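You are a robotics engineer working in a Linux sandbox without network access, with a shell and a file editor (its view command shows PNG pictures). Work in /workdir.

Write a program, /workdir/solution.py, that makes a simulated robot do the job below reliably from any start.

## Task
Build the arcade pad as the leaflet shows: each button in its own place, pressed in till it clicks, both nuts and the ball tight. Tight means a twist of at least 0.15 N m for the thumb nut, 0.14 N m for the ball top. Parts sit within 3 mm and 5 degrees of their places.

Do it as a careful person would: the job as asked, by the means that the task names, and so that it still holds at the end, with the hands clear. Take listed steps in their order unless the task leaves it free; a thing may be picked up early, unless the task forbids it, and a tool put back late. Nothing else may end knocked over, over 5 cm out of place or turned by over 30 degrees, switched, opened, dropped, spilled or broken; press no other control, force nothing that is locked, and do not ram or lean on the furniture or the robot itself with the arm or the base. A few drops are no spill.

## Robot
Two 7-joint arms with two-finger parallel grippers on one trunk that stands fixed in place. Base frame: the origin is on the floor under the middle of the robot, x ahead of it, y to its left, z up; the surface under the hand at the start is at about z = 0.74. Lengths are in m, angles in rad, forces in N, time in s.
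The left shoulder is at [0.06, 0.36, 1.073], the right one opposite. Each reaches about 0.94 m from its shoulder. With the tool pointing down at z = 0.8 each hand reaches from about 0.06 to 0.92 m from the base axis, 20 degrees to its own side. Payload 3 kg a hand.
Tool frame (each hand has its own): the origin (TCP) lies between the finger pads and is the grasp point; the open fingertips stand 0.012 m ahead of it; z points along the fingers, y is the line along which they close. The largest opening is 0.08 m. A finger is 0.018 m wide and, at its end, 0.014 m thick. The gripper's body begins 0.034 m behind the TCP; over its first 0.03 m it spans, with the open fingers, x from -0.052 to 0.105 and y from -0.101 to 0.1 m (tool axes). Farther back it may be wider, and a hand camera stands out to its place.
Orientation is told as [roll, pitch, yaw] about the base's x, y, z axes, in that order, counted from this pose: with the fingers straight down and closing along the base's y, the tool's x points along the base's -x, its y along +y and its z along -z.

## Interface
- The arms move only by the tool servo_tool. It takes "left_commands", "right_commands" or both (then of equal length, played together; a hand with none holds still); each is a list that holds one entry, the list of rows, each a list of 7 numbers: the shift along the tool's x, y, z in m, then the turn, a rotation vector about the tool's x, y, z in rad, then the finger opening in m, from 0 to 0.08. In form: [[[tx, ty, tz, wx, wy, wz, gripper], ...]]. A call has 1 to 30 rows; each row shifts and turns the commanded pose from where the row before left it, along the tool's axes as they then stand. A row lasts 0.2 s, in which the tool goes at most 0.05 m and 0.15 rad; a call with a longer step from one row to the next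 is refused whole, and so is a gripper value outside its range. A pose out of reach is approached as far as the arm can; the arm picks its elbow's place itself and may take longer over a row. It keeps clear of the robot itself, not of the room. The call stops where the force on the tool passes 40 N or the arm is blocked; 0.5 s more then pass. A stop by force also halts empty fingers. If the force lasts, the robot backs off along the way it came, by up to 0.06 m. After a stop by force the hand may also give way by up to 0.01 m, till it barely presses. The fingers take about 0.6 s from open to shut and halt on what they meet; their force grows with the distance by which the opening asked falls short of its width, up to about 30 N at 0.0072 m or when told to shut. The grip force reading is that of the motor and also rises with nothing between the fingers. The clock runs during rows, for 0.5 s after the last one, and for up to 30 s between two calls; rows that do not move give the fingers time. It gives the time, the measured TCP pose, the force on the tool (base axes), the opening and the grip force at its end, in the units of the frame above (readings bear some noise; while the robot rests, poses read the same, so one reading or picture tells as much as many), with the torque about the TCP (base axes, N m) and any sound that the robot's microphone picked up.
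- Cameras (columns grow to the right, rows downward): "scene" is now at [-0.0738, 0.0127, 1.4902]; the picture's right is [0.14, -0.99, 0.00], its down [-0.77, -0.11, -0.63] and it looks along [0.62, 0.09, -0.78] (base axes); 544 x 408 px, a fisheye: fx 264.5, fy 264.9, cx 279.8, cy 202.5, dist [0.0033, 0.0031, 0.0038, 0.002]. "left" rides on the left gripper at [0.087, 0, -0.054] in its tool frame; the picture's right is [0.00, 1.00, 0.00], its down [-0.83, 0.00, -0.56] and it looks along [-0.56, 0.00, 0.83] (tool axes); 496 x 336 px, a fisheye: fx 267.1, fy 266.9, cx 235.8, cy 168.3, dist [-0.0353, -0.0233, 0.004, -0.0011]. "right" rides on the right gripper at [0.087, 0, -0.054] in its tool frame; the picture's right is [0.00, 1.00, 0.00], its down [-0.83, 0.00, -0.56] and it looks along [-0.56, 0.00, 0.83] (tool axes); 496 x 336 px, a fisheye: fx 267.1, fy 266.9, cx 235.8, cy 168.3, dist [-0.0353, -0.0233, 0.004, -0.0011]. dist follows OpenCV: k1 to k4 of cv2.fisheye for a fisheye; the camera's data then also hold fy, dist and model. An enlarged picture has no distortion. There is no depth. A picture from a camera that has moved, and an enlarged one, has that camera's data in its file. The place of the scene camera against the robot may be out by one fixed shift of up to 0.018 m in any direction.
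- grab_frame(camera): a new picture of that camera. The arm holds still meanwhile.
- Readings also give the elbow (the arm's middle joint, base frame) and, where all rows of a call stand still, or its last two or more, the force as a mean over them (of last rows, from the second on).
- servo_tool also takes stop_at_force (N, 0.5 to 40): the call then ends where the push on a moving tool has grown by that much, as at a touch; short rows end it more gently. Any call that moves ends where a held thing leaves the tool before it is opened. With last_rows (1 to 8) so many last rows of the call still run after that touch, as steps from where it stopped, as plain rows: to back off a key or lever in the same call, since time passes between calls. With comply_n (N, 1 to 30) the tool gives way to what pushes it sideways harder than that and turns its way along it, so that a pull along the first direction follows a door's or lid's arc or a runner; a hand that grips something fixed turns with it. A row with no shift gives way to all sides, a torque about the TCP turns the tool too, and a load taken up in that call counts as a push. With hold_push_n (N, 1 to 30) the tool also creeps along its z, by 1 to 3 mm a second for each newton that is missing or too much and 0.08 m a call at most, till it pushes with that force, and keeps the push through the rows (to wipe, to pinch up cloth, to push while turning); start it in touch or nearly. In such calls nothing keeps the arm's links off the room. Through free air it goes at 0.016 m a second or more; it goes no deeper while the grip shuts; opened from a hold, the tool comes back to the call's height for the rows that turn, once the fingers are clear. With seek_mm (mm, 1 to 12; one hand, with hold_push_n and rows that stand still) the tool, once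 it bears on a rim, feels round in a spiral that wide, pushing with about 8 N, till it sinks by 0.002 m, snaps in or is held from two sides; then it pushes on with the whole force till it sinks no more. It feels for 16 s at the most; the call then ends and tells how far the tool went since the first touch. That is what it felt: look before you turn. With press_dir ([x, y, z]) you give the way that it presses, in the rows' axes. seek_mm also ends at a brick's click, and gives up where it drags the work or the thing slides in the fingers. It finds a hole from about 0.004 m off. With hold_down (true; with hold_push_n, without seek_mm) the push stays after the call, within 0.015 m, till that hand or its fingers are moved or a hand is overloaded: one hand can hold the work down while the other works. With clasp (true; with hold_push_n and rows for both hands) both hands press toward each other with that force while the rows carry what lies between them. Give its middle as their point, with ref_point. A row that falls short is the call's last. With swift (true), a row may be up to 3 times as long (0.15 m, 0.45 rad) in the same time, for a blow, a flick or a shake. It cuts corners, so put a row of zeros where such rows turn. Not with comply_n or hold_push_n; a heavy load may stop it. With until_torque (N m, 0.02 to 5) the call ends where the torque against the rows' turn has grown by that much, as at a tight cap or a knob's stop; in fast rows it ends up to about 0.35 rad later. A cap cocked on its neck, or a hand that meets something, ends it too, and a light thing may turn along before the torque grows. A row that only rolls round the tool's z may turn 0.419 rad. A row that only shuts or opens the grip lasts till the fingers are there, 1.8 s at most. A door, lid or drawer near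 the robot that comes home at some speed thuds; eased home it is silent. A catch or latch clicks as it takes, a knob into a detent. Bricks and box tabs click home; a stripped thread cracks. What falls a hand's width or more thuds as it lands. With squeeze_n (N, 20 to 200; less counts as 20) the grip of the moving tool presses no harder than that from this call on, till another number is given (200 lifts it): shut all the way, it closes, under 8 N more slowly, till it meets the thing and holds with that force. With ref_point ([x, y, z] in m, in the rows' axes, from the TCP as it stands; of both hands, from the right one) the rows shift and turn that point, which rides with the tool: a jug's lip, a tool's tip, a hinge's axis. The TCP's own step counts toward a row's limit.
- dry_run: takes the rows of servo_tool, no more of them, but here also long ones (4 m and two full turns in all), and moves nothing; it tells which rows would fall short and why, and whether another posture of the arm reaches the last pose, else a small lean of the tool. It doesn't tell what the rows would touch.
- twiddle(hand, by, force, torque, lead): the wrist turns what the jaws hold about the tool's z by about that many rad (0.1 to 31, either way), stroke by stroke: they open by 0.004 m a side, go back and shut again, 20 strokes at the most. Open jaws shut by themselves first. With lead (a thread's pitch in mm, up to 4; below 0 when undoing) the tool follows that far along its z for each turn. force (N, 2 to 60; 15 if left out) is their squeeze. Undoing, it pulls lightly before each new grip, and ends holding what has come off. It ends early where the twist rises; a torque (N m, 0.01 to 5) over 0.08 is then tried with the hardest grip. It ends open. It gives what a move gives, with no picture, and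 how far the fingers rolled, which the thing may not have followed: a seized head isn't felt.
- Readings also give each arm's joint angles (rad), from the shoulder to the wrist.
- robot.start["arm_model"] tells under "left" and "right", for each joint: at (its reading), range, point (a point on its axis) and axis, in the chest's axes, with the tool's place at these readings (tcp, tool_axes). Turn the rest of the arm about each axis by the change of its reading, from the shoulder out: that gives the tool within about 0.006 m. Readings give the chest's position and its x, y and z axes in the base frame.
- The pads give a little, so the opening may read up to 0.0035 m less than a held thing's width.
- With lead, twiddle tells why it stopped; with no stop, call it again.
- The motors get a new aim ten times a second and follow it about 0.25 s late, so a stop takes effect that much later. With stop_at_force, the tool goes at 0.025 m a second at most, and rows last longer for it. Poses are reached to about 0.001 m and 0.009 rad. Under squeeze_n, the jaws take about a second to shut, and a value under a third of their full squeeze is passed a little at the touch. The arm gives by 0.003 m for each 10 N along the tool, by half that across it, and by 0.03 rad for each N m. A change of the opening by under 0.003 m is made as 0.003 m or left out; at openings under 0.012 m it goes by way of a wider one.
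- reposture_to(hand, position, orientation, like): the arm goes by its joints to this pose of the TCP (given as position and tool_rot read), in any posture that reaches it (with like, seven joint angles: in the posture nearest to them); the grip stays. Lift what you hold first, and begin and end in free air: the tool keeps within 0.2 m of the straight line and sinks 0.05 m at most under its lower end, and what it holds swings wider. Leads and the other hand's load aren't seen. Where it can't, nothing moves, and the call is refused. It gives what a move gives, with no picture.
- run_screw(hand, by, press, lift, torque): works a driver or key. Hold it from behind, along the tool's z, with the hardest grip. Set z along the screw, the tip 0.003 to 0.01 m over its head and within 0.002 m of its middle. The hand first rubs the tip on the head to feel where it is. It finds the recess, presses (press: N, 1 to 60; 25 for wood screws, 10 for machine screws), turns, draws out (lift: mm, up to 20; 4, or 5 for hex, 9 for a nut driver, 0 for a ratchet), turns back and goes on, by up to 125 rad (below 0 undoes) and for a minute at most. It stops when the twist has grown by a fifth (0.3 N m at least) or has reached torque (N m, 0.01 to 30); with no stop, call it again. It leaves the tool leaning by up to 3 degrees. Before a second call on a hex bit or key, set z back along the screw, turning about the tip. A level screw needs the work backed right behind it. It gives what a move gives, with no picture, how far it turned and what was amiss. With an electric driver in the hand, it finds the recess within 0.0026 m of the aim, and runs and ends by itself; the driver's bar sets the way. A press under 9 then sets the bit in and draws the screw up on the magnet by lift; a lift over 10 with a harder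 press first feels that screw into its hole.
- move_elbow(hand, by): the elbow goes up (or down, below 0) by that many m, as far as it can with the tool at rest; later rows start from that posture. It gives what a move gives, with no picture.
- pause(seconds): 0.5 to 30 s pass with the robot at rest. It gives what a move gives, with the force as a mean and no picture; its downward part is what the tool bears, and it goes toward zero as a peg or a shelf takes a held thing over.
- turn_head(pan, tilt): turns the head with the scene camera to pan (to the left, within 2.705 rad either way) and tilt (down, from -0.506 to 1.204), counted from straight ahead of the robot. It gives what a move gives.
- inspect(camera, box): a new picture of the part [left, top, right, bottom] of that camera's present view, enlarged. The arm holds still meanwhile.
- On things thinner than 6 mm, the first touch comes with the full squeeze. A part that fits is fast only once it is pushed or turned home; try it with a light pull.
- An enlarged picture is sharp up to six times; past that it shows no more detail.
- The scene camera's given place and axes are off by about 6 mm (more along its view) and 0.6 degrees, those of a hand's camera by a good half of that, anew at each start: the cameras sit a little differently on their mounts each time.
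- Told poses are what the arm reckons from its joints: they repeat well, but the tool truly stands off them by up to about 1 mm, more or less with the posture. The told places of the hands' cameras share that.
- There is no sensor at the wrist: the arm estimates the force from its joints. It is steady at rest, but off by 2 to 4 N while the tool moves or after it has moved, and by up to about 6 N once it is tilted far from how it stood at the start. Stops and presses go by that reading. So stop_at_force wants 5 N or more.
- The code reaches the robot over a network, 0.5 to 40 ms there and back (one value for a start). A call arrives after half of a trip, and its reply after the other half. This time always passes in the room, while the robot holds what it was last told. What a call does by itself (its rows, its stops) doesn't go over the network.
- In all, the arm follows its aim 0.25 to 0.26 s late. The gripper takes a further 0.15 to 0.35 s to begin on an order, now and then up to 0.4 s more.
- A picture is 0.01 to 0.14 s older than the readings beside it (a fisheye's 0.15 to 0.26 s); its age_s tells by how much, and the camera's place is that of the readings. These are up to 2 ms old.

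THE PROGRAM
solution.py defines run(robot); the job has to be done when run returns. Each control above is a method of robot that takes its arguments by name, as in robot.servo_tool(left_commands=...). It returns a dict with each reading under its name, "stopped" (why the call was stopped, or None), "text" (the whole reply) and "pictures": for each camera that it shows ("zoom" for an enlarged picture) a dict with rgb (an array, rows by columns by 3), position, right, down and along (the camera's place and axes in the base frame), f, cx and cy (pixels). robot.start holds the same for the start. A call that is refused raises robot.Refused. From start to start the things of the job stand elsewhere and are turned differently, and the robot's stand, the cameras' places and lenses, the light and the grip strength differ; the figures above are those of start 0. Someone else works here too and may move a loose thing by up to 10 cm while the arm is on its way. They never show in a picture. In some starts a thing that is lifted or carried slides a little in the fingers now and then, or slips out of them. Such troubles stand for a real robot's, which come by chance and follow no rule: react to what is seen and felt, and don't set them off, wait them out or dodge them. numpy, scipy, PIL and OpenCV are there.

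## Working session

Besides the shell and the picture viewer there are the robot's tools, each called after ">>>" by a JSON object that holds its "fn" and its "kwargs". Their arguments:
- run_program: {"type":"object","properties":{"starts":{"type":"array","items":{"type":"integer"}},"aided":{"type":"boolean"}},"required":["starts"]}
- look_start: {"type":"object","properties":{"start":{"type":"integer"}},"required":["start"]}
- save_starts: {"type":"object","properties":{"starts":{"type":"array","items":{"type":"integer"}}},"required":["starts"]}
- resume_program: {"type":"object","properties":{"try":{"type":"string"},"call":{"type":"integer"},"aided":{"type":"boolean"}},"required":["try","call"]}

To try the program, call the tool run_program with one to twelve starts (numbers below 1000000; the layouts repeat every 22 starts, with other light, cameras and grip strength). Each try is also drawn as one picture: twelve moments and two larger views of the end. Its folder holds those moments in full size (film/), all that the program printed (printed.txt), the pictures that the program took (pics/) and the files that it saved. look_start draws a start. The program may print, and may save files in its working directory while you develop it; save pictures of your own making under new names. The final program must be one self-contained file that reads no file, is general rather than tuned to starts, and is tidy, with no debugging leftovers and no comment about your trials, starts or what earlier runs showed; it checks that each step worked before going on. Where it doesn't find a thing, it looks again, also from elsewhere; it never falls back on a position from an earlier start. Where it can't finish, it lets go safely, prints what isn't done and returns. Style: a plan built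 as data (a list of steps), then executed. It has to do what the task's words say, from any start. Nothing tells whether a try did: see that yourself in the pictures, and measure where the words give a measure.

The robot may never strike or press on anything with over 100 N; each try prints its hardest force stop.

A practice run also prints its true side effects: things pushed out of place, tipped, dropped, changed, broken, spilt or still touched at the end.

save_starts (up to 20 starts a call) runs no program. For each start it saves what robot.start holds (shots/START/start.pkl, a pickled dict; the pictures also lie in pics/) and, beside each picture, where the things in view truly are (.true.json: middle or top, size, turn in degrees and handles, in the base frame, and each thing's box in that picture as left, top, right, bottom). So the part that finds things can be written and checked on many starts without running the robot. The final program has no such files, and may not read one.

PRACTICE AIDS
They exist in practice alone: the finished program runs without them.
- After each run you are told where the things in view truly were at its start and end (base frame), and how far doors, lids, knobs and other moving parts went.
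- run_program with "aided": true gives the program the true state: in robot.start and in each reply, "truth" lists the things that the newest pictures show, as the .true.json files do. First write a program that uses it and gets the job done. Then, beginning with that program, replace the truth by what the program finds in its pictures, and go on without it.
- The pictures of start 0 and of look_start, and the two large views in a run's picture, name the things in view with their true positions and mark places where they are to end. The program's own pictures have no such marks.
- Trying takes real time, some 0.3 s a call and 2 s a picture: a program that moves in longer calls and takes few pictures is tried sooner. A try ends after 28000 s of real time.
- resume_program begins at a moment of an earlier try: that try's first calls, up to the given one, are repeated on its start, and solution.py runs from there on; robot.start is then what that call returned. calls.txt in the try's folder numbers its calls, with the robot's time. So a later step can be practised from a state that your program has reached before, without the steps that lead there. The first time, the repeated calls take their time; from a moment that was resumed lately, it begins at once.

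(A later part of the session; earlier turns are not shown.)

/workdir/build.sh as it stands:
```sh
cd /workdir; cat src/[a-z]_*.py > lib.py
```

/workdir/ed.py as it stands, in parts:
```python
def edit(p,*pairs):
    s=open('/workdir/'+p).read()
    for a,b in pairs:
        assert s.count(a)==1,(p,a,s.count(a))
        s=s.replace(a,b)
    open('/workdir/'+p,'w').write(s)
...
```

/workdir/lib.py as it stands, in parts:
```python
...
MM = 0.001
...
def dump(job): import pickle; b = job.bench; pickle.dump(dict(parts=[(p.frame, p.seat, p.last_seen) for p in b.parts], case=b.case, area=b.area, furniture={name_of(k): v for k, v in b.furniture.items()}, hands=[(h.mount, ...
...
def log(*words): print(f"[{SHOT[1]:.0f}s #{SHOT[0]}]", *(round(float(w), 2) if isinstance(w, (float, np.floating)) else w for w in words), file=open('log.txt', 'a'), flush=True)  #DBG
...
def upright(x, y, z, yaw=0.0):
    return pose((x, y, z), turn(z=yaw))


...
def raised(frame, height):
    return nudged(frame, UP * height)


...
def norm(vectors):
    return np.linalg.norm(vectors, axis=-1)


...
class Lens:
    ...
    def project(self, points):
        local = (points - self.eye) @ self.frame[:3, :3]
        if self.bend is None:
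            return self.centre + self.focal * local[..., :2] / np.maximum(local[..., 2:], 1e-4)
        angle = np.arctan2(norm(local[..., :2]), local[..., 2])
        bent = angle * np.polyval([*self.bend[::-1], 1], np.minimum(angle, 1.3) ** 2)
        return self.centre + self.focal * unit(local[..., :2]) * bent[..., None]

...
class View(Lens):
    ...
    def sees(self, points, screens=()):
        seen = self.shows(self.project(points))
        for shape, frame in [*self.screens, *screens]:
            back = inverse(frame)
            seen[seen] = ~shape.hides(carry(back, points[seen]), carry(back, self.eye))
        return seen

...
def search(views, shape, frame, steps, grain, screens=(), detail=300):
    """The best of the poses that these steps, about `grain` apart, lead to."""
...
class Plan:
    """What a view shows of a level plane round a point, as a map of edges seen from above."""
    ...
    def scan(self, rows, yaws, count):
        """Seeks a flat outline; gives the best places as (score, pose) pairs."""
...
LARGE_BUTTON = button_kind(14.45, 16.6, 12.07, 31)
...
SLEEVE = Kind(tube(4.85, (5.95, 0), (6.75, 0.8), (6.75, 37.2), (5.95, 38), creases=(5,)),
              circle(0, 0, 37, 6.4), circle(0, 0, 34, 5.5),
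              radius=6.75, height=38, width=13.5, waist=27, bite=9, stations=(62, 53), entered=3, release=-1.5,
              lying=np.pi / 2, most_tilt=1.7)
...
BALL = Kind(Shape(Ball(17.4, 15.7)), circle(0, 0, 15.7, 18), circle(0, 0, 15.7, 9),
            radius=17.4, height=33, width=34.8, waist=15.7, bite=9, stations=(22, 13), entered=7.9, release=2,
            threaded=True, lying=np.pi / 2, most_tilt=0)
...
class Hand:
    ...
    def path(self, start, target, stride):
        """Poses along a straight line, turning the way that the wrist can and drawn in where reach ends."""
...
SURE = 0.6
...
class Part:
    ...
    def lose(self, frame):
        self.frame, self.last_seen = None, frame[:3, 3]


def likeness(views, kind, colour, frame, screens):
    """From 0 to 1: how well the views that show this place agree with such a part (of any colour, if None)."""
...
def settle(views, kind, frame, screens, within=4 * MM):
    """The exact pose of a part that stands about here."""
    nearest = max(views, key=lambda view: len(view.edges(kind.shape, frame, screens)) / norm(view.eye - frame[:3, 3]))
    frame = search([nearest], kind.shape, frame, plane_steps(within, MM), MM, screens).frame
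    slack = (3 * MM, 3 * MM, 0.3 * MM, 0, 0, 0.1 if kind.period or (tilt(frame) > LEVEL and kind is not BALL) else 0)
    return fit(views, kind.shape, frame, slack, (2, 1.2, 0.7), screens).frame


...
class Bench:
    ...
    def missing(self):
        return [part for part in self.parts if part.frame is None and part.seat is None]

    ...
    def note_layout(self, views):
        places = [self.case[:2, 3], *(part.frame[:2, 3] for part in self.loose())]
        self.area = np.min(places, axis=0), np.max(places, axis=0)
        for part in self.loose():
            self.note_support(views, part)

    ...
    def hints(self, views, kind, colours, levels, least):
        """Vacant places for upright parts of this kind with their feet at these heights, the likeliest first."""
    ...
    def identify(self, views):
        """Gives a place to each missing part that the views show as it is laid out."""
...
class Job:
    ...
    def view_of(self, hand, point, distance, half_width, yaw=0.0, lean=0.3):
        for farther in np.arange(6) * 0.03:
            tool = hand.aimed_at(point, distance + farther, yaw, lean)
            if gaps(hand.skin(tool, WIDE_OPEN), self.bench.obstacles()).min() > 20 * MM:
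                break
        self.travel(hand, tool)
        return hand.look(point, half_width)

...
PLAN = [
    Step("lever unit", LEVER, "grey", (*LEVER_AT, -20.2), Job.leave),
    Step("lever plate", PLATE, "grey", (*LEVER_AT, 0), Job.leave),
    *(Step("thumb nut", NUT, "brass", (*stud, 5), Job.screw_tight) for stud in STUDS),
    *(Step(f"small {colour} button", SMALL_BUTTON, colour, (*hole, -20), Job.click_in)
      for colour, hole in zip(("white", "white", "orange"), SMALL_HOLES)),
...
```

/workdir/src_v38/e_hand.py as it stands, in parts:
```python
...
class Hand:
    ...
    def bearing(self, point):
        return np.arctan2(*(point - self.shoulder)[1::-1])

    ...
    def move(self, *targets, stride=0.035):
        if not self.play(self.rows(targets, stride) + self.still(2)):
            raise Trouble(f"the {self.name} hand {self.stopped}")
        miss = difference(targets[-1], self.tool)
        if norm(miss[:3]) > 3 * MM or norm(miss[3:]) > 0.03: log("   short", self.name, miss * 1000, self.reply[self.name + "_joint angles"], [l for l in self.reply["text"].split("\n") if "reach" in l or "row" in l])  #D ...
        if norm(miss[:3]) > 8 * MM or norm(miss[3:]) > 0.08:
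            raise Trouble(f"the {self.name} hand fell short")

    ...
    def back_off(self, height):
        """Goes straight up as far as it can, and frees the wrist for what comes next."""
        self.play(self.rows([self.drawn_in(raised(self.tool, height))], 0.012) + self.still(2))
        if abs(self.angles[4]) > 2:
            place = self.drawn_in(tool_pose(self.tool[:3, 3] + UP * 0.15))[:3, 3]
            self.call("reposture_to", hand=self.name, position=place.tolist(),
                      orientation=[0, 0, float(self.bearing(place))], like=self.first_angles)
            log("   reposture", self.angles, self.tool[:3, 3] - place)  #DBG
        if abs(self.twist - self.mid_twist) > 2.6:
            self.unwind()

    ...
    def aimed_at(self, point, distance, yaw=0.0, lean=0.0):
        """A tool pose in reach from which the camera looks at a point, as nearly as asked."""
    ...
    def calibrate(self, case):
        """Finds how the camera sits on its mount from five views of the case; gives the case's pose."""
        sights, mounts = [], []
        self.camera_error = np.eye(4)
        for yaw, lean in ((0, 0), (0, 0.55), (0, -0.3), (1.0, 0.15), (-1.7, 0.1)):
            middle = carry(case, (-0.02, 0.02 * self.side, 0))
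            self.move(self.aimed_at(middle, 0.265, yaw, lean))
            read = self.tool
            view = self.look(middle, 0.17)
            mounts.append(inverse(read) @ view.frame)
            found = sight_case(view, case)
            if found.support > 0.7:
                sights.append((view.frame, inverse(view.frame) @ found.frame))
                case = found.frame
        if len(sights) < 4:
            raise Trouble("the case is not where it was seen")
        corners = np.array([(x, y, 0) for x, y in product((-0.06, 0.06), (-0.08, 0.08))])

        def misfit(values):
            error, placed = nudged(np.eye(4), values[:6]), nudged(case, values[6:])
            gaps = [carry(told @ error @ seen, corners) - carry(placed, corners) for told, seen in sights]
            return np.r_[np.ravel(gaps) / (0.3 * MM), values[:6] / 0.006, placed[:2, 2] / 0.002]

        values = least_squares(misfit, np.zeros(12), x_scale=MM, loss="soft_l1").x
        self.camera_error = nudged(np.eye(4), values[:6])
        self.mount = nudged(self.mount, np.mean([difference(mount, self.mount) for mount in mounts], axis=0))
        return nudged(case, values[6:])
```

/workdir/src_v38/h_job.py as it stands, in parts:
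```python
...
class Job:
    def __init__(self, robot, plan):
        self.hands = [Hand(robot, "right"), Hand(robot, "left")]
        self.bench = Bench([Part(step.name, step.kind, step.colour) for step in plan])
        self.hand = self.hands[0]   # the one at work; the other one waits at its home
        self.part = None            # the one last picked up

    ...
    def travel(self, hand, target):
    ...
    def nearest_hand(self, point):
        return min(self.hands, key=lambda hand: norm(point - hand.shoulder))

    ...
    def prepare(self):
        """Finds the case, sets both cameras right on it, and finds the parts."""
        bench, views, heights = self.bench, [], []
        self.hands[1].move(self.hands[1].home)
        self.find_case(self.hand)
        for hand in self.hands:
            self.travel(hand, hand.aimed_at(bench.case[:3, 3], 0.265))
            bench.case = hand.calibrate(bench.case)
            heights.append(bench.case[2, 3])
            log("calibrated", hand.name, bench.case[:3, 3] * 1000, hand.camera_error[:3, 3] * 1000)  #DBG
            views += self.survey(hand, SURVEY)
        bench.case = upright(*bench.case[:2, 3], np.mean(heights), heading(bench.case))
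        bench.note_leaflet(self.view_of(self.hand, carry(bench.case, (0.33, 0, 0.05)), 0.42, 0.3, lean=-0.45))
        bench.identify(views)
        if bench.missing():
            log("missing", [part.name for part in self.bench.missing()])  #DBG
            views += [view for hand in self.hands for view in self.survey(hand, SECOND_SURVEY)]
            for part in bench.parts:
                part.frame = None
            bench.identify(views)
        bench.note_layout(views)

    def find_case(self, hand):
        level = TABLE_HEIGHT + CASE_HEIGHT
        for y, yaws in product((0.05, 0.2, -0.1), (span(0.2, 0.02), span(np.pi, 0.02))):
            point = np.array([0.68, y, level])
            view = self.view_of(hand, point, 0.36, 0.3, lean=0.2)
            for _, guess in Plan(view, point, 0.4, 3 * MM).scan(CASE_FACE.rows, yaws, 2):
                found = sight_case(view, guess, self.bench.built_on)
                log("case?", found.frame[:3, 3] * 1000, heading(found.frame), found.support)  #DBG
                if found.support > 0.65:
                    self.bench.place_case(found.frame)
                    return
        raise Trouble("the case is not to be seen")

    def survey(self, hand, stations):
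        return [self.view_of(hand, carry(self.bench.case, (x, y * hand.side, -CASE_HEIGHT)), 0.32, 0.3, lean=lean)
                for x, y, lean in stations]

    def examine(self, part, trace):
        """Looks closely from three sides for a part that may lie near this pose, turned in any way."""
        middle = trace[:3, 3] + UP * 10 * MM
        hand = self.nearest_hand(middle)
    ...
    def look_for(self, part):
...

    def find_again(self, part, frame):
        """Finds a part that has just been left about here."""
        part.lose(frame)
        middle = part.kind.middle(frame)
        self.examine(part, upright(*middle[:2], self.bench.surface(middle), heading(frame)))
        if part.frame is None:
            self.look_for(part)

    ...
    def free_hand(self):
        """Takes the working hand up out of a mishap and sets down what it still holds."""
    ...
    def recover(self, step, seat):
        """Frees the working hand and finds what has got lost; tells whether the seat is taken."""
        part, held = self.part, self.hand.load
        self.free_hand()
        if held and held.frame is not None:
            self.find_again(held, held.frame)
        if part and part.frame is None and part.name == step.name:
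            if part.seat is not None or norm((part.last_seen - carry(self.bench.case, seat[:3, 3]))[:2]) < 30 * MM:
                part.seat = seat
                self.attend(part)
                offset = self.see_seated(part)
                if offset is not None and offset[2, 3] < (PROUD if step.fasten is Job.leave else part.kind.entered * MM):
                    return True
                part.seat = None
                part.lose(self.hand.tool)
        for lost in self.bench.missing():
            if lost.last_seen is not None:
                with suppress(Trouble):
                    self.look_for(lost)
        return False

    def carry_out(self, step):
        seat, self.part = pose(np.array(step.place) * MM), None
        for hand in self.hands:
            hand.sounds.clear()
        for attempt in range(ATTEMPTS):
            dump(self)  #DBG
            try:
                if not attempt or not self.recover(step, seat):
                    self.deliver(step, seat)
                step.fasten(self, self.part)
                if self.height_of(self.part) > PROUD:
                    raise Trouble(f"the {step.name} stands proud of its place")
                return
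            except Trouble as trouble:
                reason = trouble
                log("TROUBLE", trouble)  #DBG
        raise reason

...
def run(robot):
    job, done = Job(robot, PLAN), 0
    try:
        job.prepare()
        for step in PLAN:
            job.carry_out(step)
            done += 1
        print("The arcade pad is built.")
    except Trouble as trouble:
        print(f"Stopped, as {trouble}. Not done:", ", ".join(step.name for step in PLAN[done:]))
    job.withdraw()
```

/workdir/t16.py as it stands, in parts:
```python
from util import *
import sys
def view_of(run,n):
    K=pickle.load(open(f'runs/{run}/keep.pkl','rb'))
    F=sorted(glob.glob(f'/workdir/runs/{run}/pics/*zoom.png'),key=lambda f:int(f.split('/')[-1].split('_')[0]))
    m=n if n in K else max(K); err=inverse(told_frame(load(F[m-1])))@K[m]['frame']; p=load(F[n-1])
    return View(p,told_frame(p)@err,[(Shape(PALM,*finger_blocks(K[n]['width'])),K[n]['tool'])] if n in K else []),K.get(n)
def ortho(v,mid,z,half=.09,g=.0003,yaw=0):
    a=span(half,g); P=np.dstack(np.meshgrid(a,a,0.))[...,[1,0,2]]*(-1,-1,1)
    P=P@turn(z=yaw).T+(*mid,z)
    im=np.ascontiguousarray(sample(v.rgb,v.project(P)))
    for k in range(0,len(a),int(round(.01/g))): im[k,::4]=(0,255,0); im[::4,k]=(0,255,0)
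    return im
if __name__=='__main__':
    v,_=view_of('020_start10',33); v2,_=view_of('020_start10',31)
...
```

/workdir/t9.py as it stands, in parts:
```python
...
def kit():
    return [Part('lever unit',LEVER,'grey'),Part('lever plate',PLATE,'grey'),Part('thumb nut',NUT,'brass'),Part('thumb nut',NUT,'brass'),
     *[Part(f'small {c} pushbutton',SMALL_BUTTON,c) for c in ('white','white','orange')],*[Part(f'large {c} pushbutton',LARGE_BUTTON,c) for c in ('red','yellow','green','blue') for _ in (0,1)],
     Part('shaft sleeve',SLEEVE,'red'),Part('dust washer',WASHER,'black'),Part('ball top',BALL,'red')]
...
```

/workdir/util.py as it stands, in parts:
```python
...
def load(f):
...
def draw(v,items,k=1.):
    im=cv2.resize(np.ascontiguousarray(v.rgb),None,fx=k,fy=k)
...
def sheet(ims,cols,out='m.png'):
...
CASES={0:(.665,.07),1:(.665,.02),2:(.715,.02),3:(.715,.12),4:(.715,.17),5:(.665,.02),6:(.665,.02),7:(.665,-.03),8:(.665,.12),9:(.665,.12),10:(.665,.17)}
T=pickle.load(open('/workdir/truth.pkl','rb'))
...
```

```bash
cd /workdir && cat > t37.py <<'E'
from t16 import *
import lib,re,time
lib.log=lambda *a:0
def setup(run):
    S=pickle.load(open(sorted(glob.glob(f'runs/{run}/state_*.pkl'))[0],'rb'))
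    L=open(f'runs/{run}/log.txt').read()
    a,b=[int(x) for x in re.findall(r'#(\d+)\] calibrated',L)]
    V=[view_of(run,n)[0] for n in (*range(a+1,a+5),*range(b+1,b+5))]
    return V,S
if __name__=='__main__':
  for run in sys.argv[1:]:
    V,S=setup(run); i=int(run.split('start')[1])%22
    B=Bench([Part(s.name,s.kind,s.colour) for s in PLAN],S['case'])
    for t in T[i]:
        if 'red' in t['name'] or 'ball' in t['name']:
            f=upright(*t['centre'][:2],B.table); near=[v for v in V if v.sees(raised(f,.02)[None,:3,3],B.fixtures)[0]]
            out=[]
            for k in (LARGE_BUTTON,BALL):
                g=settle(near,k,f,B.fixtures); out.append((round(float(likeness(near,k,'red',g,B.fixtures)),2),[round(float(likeness([v],k,'red',g,B.fixtures)),2) for v in near]))
            print(run,t['name'][:9],np.round(t['centre'][:2],2),'button',*out[0],'ball',*out[1])
E
ls -d runs/028_* runs/038_* | tr '\n' ' '; python3 t37.py 038_start32 038_start31 038_start30 038_start26 038_start25
```

```text
runs/028_start22 runs/028_start23 runs/028_start24 runs/028_start25 runs/028_start26 runs/028_start30 runs/028_start31 runs/028_start32 runs/038_start22 runs/038_start25 runs/038_start26 runs/038_start30 runs/038_start31 runs/038_start32 038_start32 ball top [0.49 0.67] button 0.57 [0.57] ball 0.75 [0.75]
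038_start32 large red [ 0.53 -0.15] button 0.88 [0.88] ball 0.89 [0.89]
038_start32 large red [0.51 0.28] button 0.85 [0.73, 0.9, 0.78] ball 0.84 [0.72, 0.94, 0.59]
038_start31 ball top [0.83 0.4 ] button 0.61 [0.34, 0.47, 0.64, 0.68] ball 0.74 [0.51, 0.78, 0.74, 0.77]
038_start31 large red [ 0.67 -0.19] button 0.83 [0.58, 0.72, 0.92] ball 0.83 [0.68, 0.66, 0.9]
038_start31 large red [0.5  0.11] button 0.93 [0.89, 0.94] ball 0.9 [0.8, 0.93]
038_start30 ball top [0.74 0.34] button 0.57 [0.0, 0.39, 0.36, 0.67] ball 0.74 [0.73, 0.73, 0.53, 0.79]
038_start30 large red [ 0.56 -0.17] button 0.82 [0.81, 0.82] ball 0.69 [0.66, 0.7]
038_start30 large red [ 0.9  -0.14] button 0.81 [0.8, 0.77, 0.85, 0.64] ball 0.66 [0.56, 0.71, 0.69, 0.47]
038_start26 ball top [0.87 0.27] button 0.64 [0.6, 0.65, 0.65, 0.65, 0.59] ball 0.76 [0.66, 0.79, 0.73, 0.73, 0.77]
038_start26 large red [ 0.68 -0.04] button 0.8 [0.77, 0.78, 0.82, 0.7] ball 0.67 [0.68, 0.67, 0.65, 0.67]
038_start26 large red [0.58 0.  ] button 0.83 [0.8, 0.72, 0.86] ball 0.77 [0.81, 0.68, 0.7]
038_start25 ball top [0.64 0.43] button 0.65 [0.48, 0.71, 0.0] ball 0.89 [0.82, 0.76, 0.93]
038_start25 large red [ 0.78 -0.35] button 0.85 [0.86, 0.84] ball 0.71 [0.66, 0.73]
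038_start25 large red [ 0.71 -0.21] button 0.9 [0.0, 0.82, 0.92] ball 0.87 [0.49, 0.82, 0.97]
```

```bash
cd /workdir && cat > t38.py <<'E'
from t37 import *
V,S=setup('038_start32')
B=Bench([Part(s.name,s.kind,s.colour) for s in PLAN],S['case'])
for k in (BALL,LARGE_BUTTON):
    print([np.round(f[:2,3],3).tolist() for f in B.hints(V,k,['red'],[B.table],.25)])
f=upright(.489,.673,B.table)
for n,v in enumerate(V):
    if v.sees(raised(f,.02)[None,:3,3],B.fixtures)[0]:
        print(n,v.eye,norm(v.eye-f[:3,3]),v.project(raised(f,.02)[:3,3]),v.size)
        p=Plan(v,(*B.case[:2,3],B.table+BALL.outline[0,2]),.72,1.5*MM,B.fixtures)
        print([(round(s,2),np.round(g[:2,3],3).tolist()) for s,g in p.scan(BALL.outline,[0.],12)])
        sheet([draw(v,[(BALL.shape,f)],1.3)],1)
E
python3 t38.py
```

```text
[[0.489, 0.673], [0.513, 0.28], [0.532, -0.147], [1.012, 0.316], [0.531, -0.135], [0.517, 0.295], [0.495, 0.652], [0.892, 0.39], [0.822, 0.354], [0.981, 0.117], [0.987, 0.253], [1.017, 0.301], [0.52, 0.27], [0.585, 0.324], [0.912, 0.436], [0.969, 0.145], [0.999, 0.291], [0.585, 0.015], [0.756, 0.021], [0.741, 0.016]]
[[0.49, 0.67], [0.529, -0.146], [0.513, 0.279], [1.003, 0.313], [0.531, -0.129], [0.519, 0.301], [0.496, 0.651], [0.82, 0.357], [0.987, 0.253], [0.517, 0.265], [0.909, 0.315], [1.011, 0.301], [0.883, 0.384], [0.963, 0.151], [0.97, 0.247], [1.002, 0.235], [1.008, 0.286], [0.537, -0.158], [0.583, 0.327], [0.583, 0.009], [0.817, 0.325], [0.811, 0.334], [0.754, 0.015], [0.741, 0.012]]
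6 [0.533 0.529 1.052] 0.3476429767013466 [381.664 153.924] [496 496]
[(np.float64(0.96), [0.694, 0.49]), (np.float64(0.95), [0.489, 0.673]), (np.float64(0.81), [0.603, 0.63]), (np.float64(0.75), [0.555, 0.595]), (np.float64(0.66), [0.511, 0.276]), (np.float64(0.55), [0.517, 0.406]), (np.float64(0.53), [0.745, 0.465]), (np.float64(0.5), [0.753, 0.487]), (np.float64(0.5), [0.517, 0.295]), (np.float64(0.49), [0.495, 0.652]), (np.float64(0.49), [0.636, 0.517]), (np.float64(0.47), [0.534, 0.411])]
```

```bash
cd /workdir && cat >> t38.py <<'E'
def offers(V,B,kind):
    for frame in B.hints(V,kind,['red'],[B.table],.25)[:10]:
        near=[v for v in V if v.sees(raised(frame,kind.outline[0,2])[None,:3,3],B.fixtures)[0]]
        if near:
            g=settle(near,kind,frame,B.fixtures); print(np.round(frame[:2,3],3),np.round(g[:2,3],4),round(likeness(near,kind,'red',g,B.fixtures),2),len(near))
offers(V,B,BALL); print(); offers(V,B,LARGE_BUTTON)
B.identify(V); print([(p.name,np.round(p.frame[:2,3],2)) for p in B.parts if p.colour=='red'])
E
python3 t38.py | tail -24
```

```text
6 [0.533 0.529 1.052] 0.3476429767013466 [381.664 153.924] [496 496]
[(np.float64(0.96), [0.694, 0.49]), (np.float64(0.95), [0.489, 0.673]), (np.float64(0.81), [0.603, 0.63]), (np.float64(0.75), [0.555, 0.595]), (np.float64(0.66), [0.511, 0.276]), (np.float64(0.55), [0.517, 0.406]), (np.float64(0.53), [0.745, 0.465]), (np.float64(0.5), [0.753, 0.487]), (np.float64(0.5), [0.517, 0.295]), (np.float64(0.49), [0.495, 0.652]), (np.float64(0.49), [0.636, 0.517]), (np.float64(0.47), [0.534, 0.411])]
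[0.489 0.673] [0.489 0.674] 0.67 1
[0.513 0.28 ] [0.513 0.28 ] 0.84 3
[ 0.532 -0.147] [ 0.53  -0.146] 0.89 1
[1.012 0.316] [1.009 0.317] 0.25 2
[ 0.531 -0.135] [ 0.53 -0.14] 0.48 2
[0.517 0.295] [0.515 0.291] 0.33 3
[0.495 0.652] [0.495 0.651] 0.35 1
[0.892 0.39 ] [0.89  0.386] 0.33 5
[0.822 0.354] [0.822 0.351] 0.23 4
[0.981 0.117] [0.978 0.119] 0.37 3

[0.49 0.67] [0.489 0.67 ] 0.69 1
[ 0.529 -0.146] [ 0.529 -0.146] 0.89 1
[0.513 0.279] [0.513 0.279] 0.86 3
[1.003 0.313] [1.006 0.315] 0.29 2
[ 0.531 -0.129] [ 0.528 -0.134] 0.32 2
[0.519 0.301] [0.523 0.304] 0.19 3
[0.496 0.651] [0.498 0.654] 0.33 1
[0.82  0.357] [0.82  0.355] 0.23 4
[0.987 0.253] [0.982 0.252] 0.32 3
[0.517 0.265] [0.518 0.27 ] 0.37 3
[('large red button', array([0.49, 0.67])), ('large red button', array([0.51, 0.28])), ('shaft sleeve', array([0.82, 0.35])), ('ball top', array([ 0.53, -0.15]))]
```

View /workdir/m.png

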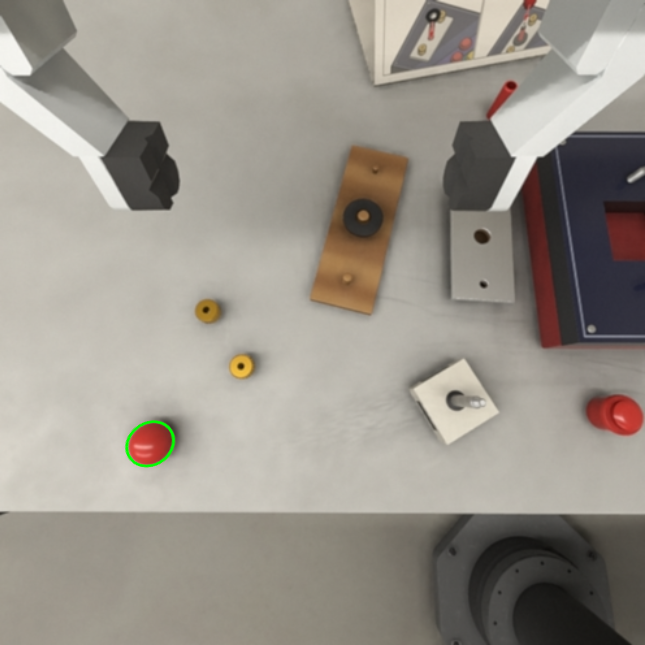

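```bash
cd /workdir && cat > t39.py <<'E'
from t16 import *
import re,collections
R=collections.defaultdict(list)
for run in sorted(os.path.basename(d) for d in glob.glob('runs/0[23]8_start*')):
    name=None
    for l in open(f'runs/{run}/log.txt'):
        m=re.match(r'\[\d+s #(\d+)\] (.*) (left|right) effort',l)
        if m: name=m.group(2)
        m=re.match(r'\[\d+s #(\d+)\]    pick .*\] ([\d.]+)',l)
        if m:
            R[name.replace('small ','s').split()[0] if 'button' in name else name].append(float(m.group(2)))
            if ('red' in name or 'ball' in name) and int(m.group(1))<230:
                v,K=view_of(run,int(m.group(1))); f=K['items'][-1][1]; f=upright(*f[:2,3],f[2,3])
                print(run[4:],name[:9],m.group(2),[round(float(likeness([v],k,None,settle([v],k,f,[]),[])),2) for k in (LARGE_BUTTON,BALL)],end=' | ')
print()
for k,v in R.items(): print(k,len(v),sorted(v)[:9],np.median(v))
E
python3 t39.py
```

```text
start23 large red 0.81 [0.81, 0.47] | start23 large red 0.82 [0.81, 0.4] | start23 ball top 0.93 [0.47, 0.93] | start24 large red 0.9 [0.9, 0.53] | start24 large red 0.92 [0.91, 0.47] | start24 ball top 0.96 [0.47, 0.96] | start25 large red 0.88 [0.87, 0.45] | start25 large red 0.87 [0.86, 0.44] | start25 ball top 0.92 [0.48, 0.92] | start26 large red 0.9 [0.89, 0.5] | start26 large red 0.91 [0.91, 0.52] | start26 ball top 0.95 [0.5, 0.95] | start26 ball top 0.98 [0.47, 0.98] | start30 large red 0.88 [0.89, 0.5] | start30 large red 0.93 [0.92, 0.71] | start30 large red 0.89 [0.89, 0.53] | start30 ball top 0.96 [0.41, 0.97] | start31 large red 0.9 [0.91, 0.51] | start31 large red 0.06 [0.05, 0.06] | start31 large red 0.85 [0.85, 0.47] | start32 large red 0.93 [0.93, 0.53] | start32 large red 0.9 [0.91, 0.53] | start32 ball top 0.97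 [0.46, 0.97] | start25 large red 0.87 [0.87, 0.47] | start25 large red 0.84 [0.85, 0.43] | start25 ball top 0.91 [0.41, 0.91] | start26 large red 0.1 [0.1, 0.11] | start26 large red 0.91 [0.9, 0.5] | start26 large red 0.91 [0.9, 0.52] | start26 ball top 0.95 [0.49, 0.95] | start26 ball top 0.98 [0.44, 0.98] | start30 large red 0.89 [0.9, 0.51] | start30 large red 0.92 [0.92, 0.7] | start30 large red 0.03 [0.02, 0.02] | start30 large red 0.88 [0.87, 0.53] | start30 ball top 0.96 [0.44, 0.97] | start31 large red 0.9 [0.9, 0.55] | start31 large red 0.89 [0.89, 0.51] | start31 ball top 0.94 [0.43, 0.95] | start32 large red 0.48 [0.49, 0.97] | start32 large red 0.91 [0.91, 0.54] | 
lever unit 14 [0.83, 0.84, 0.85, 0.85, 0.86, 0.86, 0.87, 0.87, 0.88] 0.87
lever plate 12 [0.83, 0.86, 0.87, 0.88, 0.91, 0.91, 0.91, 0.92, 0.92] 0.91
thumb nut 27 [0.64, 0.71, 0.73, 0.75, 0.75, 0.75, 0.75, 0.75, 0.75] 0.76
swhite 28 [0.66, 0.73, 0.74, 0.76, 0.77, 0.78, 0.78, 0.78, 0.78] 0.795
sorange 15 [0.11, 0.82, 0.83, 0.84, 0.84, 0.84, 0.86, 0.86, 0.87] 0.86
large 108 [0.03, 0.03, 0.06, 0.1, 0.48, 0.78, 0.78, 0.78, 0.79] 0.88
shaft sleeve 11 [0.92, 0.92, 0.96, 0.96, 0.97, 0.97, 0.97, 0.97, 0.97] 0.97
dust washer 11 [0.84, 0.85, 0.87, 0.88, 0.89, 0.9, 0.9, 0.91, 0.92] 0.9
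ball top 13 [0.91, 0.92, 0.93, 0.94, 0.94, 0.95, 0.95, 0.96, 0.96] 0.95
```

```bash
cd /workdir && sed -n '226,230p;260,274p;302,308p;378,392p' runs/038_start32/log.txt | cut -c1-330; grep -ah "   pick" runs/037*/log.txt | awk '{print $NF}' | sort -n | awk '$1>0.3' | head -20 | tr '\n' ' '
```

```text
[1826s #183] TROUBLE the large red button does not go in
[1836s #184]    load [-0.14 -0.11  0.01] 0.54 187
[1836s #184]    slid? [ -0.34  -0.13   0.07   0.82 -11.25  -0.4 ] 0.52
[1841s #184]    down [ 0.57  0.5   1.18 -2.61 -1.62  2.78] 0.0
[1860s #187]    examined large red button [500.12 312.89 739.22] [484.15 317.19 753.13] 84.14 -0.78 0.8
[2576s #250] large red button left effort 6.99 lean 1.3 from [0.48 0.32] relay
[2611s #251]    pick [-0.11 -0.52  0.16 -0.   -0.    0.25] 0.84
[2620s #251]    grip 31.9 [ 0.65  0.14 -0.02 -6.92 -1.38 -1.08]
[2635s #252]    load [-0.42  0.12 -0.61] 0.98 165
[2640s #252]    down [-0.14 -1.71  0.41 -3.56  4.25 -1.75] 11.46
[2661s #255]    examined large red button [649.46 600.74 739.22] [648.36 603.79 738.87] 0.0 116.06 0.95
[2661s #255] large red button left effort 0.52 lean 0.0 from [0.65 0.6 ] 
[2681s #256]    pick [-0.36  0.08 -0.29 -0.   -0.   -0.  ] 0.92
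[2690s #256]    grip 31.5 [ 0.2  -0.17  0.37  0.82 -7.23 -4.12]
[2698s #256]    short left [ -2.54   0.97 -10.91   2.08   8.35   3.14] [0.387, 0.499, -0.054, 2.019, 0.051, 0.611, -0.565] []
[2698s #256] TROUBLE the left hand fell short
[2708s #257]    load [-0.9   0.33 -0.05] 0.78 175
[2708s #257]    slid? [ 1.15 -0.15 -0.98 13.85 56.7   0.18] 0.87
[2713s #257]    down [-0.74  0.88 -0.13  2.69 -0.53 -0.44] 0.0
[2732s #260]    examined large red button [498.81 313.27 739.22] [496.61 313.34 739.09] 0.0 -8.52 0.86
[3449s #323] large red button left effort 0.52 lean 0.0 from [0.5  0.31] 
[3476s #324]    pick [-0.65  0.1  -0.12 -0.    0.    0.  ] 0.92
[3485s #324]    grip 31.5 [-0.47 -0.14  0.1  -3.98  0.42  1.02]
[3491s #324]    short left [ -1.09   1.33 -10.68   2.62   6.17   5.32] [0.269, 0.497, 0.068, 2.019, -0.065, 0.62, -0.487] []
[3491s #324] TROUBLE the left hand fell short
[3501s #325]    load [-0.42  0.13  0.02] 0.59 175
[3501s #325]    slid? [  4.1    0.17  -1.83  -1.4  166.28  -0.13] 0.88
[5022s #459] large red button left effort 0.53 lean 0.0 from [0.5  0.31] 
[5050s #460]    pick [-0.3  -0.   -0.01 -0.   -0.    0.  ] 0.92
[5058s #460]    grip 31.5 [ 0.27  0.59 -0.21 -7.18 -1.23  0.5 ]
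[5063s #460]    short left [-0.51 -0.45 -3.9  -6.82 -5.87  3.82] [0.098, 0.508, 0.239, 2.005, -0.187, 0.658, -0.405] []
[5065s #460]    short left [-3.91  2.25 -5.39  6.55 12.29 -3.23] [0.101, 0.531, 0.236, 2.007, -0.19, 0.613, -0.396] []
[5065s #461]    load [-0.02 -0.07 -0.  ] 0.28 178
[5065s #461]    slid? [  7.64  -0.32  -7.55  14.91 -49.56  -0.62] 0.51
[5065s #462]    case [ 0.   -0.34  0.    0.21  1.39  0.58] 0.83 502
[5065s #462]    off [ -0.88   3.52  45.68 -53.84 -36.92   2.31]
[5067s #463]    load [ 0.13 -0.3   0.03] 0.29 188
[5067s #463]    slid? [-1.33  0.15 -0.94  4.63 47.16  0.13] 0.42
[5067s #463] TROUBLE the large red button does not sit right in the fingers
[5077s #463]    elbow [0.28 0.26 1.3 ] [0.26 0.24 1.3 ] 0.04
[5078s #464]    load [ 0.86 -0.09  0.07] 0.35 190
[5078s #464]    slid? [  1.35   0.02  -1.97   3.31 177.43   0.65] 0.55
0.46 0.66 0.69 0.71 0.75 0.75 0.76 0.77 0.77 0.78 0.78 0.78 0.79 0.79 0.81 0.82 0.82 0.83 0.83 0.83 
```

```bash
cd /workdir && cat > p39.py <<'E'
from ed import *
edit('src/e_hand.py',
("""((0, 0), (0, 0.55), (0, -0.3), (1.0, 0.15), (-1.7, 0.1)):""","""((0, 0), (0, 0.55), (0, -0.3), (0.9, 0.15), (-1.7, 0.1)):"""),
("self.move(self.aimed_at(middle, 0.265, yaw, lean))","self.move(self.aimed_at(middle, 0.265, yaw * self.side, lean))"),
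("        if abs(self.angles[4]) > 2:\n","        if abs(self.angles[4]) > 2 or abs(self.angles[2]) > 1.3:\n"),
('''"""Goes straight up as far as it can, and frees the wrist for what comes next."""''','''"""Goes straight up as far as it can, and untwists the arm for what comes next."""'''))
edit('src/h_job.py',
("""        self.hands[1].move(self.hands[1].home)
        self.find_case(self.hand)
        for hand in self.hands:
""","""        for hand in reversed(self.hands):
            self.travel(hand, hand.home) if hand is not self.hands[0] else None
        self.find_case(self.hands[0])
        for hand in self.hands:
"""),)
edit('src/h_job.py',
("""        for hand in reversed(self.hands):
            self.travel(hand, hand.home) if hand is not self.hands[0] else None
        self.find_case(self.hands[0])
""","""        self.find_case(self.hands[0])
"""),
("""        self.hand = self.hands[0]   # the one at work; the other one waits at its home
""","""        self.hand = self.hands[1]   # the one at work; the other one waits at its home
"""),
("""        bench.note_layout(views)

""","""        bench.note_layout(views)
        self.tell_apart([part for part in bench.parts if part.colour == "red" and part.kind is not SLEEVE])
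        self.find_lost()

    def tell_apart(self, parts):
        \"\"\"Settles by a close look at each which is which of parts that are alike from afar.\"\"\"
        frames, ratings = [], []
        for seen in sorted((part for part in parts if part.frame is not None), key=lambda part: -part.frame[1, 3]):
            middle, screens = seen.kind.middle(seen.frame), self.bench.screens(seen)
            hand = self.nearest_hand(middle)
            views = [self.view_of(hand, middle, 0.2, 35 * MM, hand.bearing(middle), 0)]
            frames.append([settle(views, part.kind, seen.frame, screens) for part in parts])
            ratings.append([likeness(views, part.kind, None, frame, screens) for part, frame in zip(parts, frames[-1])])
        log("apart", np.array(ratings).tolist())  #DBG
        for part in parts:
            part.frame = None
        for place, which in zip(*linear_sum_assignment(np.reshape(ratings, (-1, len(parts))), maximize=True)):
            parts[which].frame = frames[place][which]
            if ratings[place][which] < SURE:
                parts[which].lose(frames[place][which])

"""),
("""    def find_again(self, part, frame):""","""    def find_lost(self):
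        for part in self.bench.missing():
            if part.last_seen is not None:
                with suppress(Trouble):
                    self.look_for(part)

    def find_again(self, part, frame):"""),
("""        for lost in self.bench.missing():
            if lost.last_seen is not None:
                with suppress(Trouble):
                    self.look_for(lost)
        return False
""","""        self.find_lost()
        return False
"""),
("""    def carry_out(self, step):""","""    def begin(self):
        for attempt in range(3):
            try:
                if attempt:
                    self.free_hand()
                return self.prepare()
            except Trouble as trouble:
                reason = trouble
                log("TROUBLE", trouble)  #DBG
        raise reason

    def carry_out(self, step):"""),
("        job.prepare()\n","        job.begin()\n"))
E
PYTHONPATH=. python3 p39.py && sed -n 20,72p src/h_job.py
```

```text
    place: tuple            # x, y and z of the seat in the case's frame, mm
    fasten: object          # the method of Job that makes it fast


class Job:
    def __init__(self, robot, plan):
        self.hands = [Hand(robot, "right"), Hand(robot, "left")]
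        self.bench = Bench([Part(step.name, step.kind, step.colour) for step in plan])
        self.hand = self.hands[1]   # the one at work; the other one waits at its home
        self.part = None            # the one last picked up

    # ---- moving about

    def travel(self, hand, target):
        if hand is not self.hand:
            self.travel(self.hand, self.hand.home)
            self.hand = hand
        hand.raise_elbow()
        *over, target = plan_route(hand, target, self.bench.obstacles())
        hand.move(*over)
        hand.raise_elbow()
        hand.move(target, stride=0.02)

    def view_of(self, hand, point, distance, half_width, yaw=0.0, lean=0.3):
        for farther in np.arange(6) * 0.03:
            tool = hand.aimed_at(point, distance + farther, yaw, lean)
            if gaps(hand.skin(tool, WIDE_OPEN), self.bench.obstacles()).min() > 20 * MM:
                break
        self.travel(hand, tool)
        return hand.look(point, half_width)

    def nearest_hand(self, point):
        return min(self.hands, key=lambda hand: norm(point - hand.shoulder))

    # ---- finding things

    def prepare(self):
        """Finds the case, sets both cameras right on it, and finds the parts."""
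        bench, views, heights = self.bench, [], []
        self.find_case(self.hands[0])
        for hand in self.hands:
            self.travel(hand, hand.aimed_at(bench.case[:3, 3], 0.265))
            bench.case = hand.calibrate(bench.case)
            heights.append(bench.case[2, 3])
            log("calibrated", hand.name, bench.case[:3, 3] * 1000, hand.camera_error[:3, 3] * 1000)  #DBG
            views += self.survey(hand, SURVEY)
        bench.case = upright(*bench.case[:2, 3], np.mean(heights), heading(bench.case))
        bench.note_leaflet(self.view_of(self.hand, carry(bench.case, (0.33, 0, 0.05)), 0.42, 0.3, lean=-0.45))
        bench.identify(views)
        if bench.missing():
            log("missing", [part.name for part in self.bench.missing()])  #DBG
            views += [view for hand in self.hands for view in self.survey(hand, SECOND_SURVEY)]
            for part in bench.parts:
```

```bash
cd /workdir && cat > e14.py <<'E'
def run(robot):
    job = Job(robot, PLAN)
    job.begin()
    dump(job)
    print("ready", [p.name for p in job.bench.missing()])
E
sh mk.sh e14.py; cat mk.sh; cat > t40.py <<'E'
from util import *
import sys,re
for d in sorted(glob.glob(f'runs/{sys.argv[1]}_start*')):
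    i=int(d.split('start')[1])%22; F=sorted(glob.glob(d+'/state_*.pkl')); L=open(d+'/log.txt').read()
    if not F: print(d,'no state'); continue
    S=pickle.load(open(F[0],'rb')); err=[]
    for t in T[i]:
        name=t['name'].replace('pushbutton','button')
        err.append((round(float(min(norm(f[:2,3]-t['centre'][:2])*1000 if f is not None else 999 for st,(f,_,_) in zip(PLAN,S['parts']) if st.name==name)),1),name))
    print(d[5:],F[0][-9:-4],max(err),'case',np.round((S['case'][:2,3]-CASES[i])*1000,1),round(S['case'][2,3]*1000,1),'apart',[np.round(r,2)[1:].tolist() for r in eval(re.search(r'apart (.*)',L).group(1))],[w for w in ('TROUBLE','missing','elbow','short','traces') if w in L])
E
```

```text
cd /workdir; sh build.sh; cat lib.py dev.py $1 > solution.py
```

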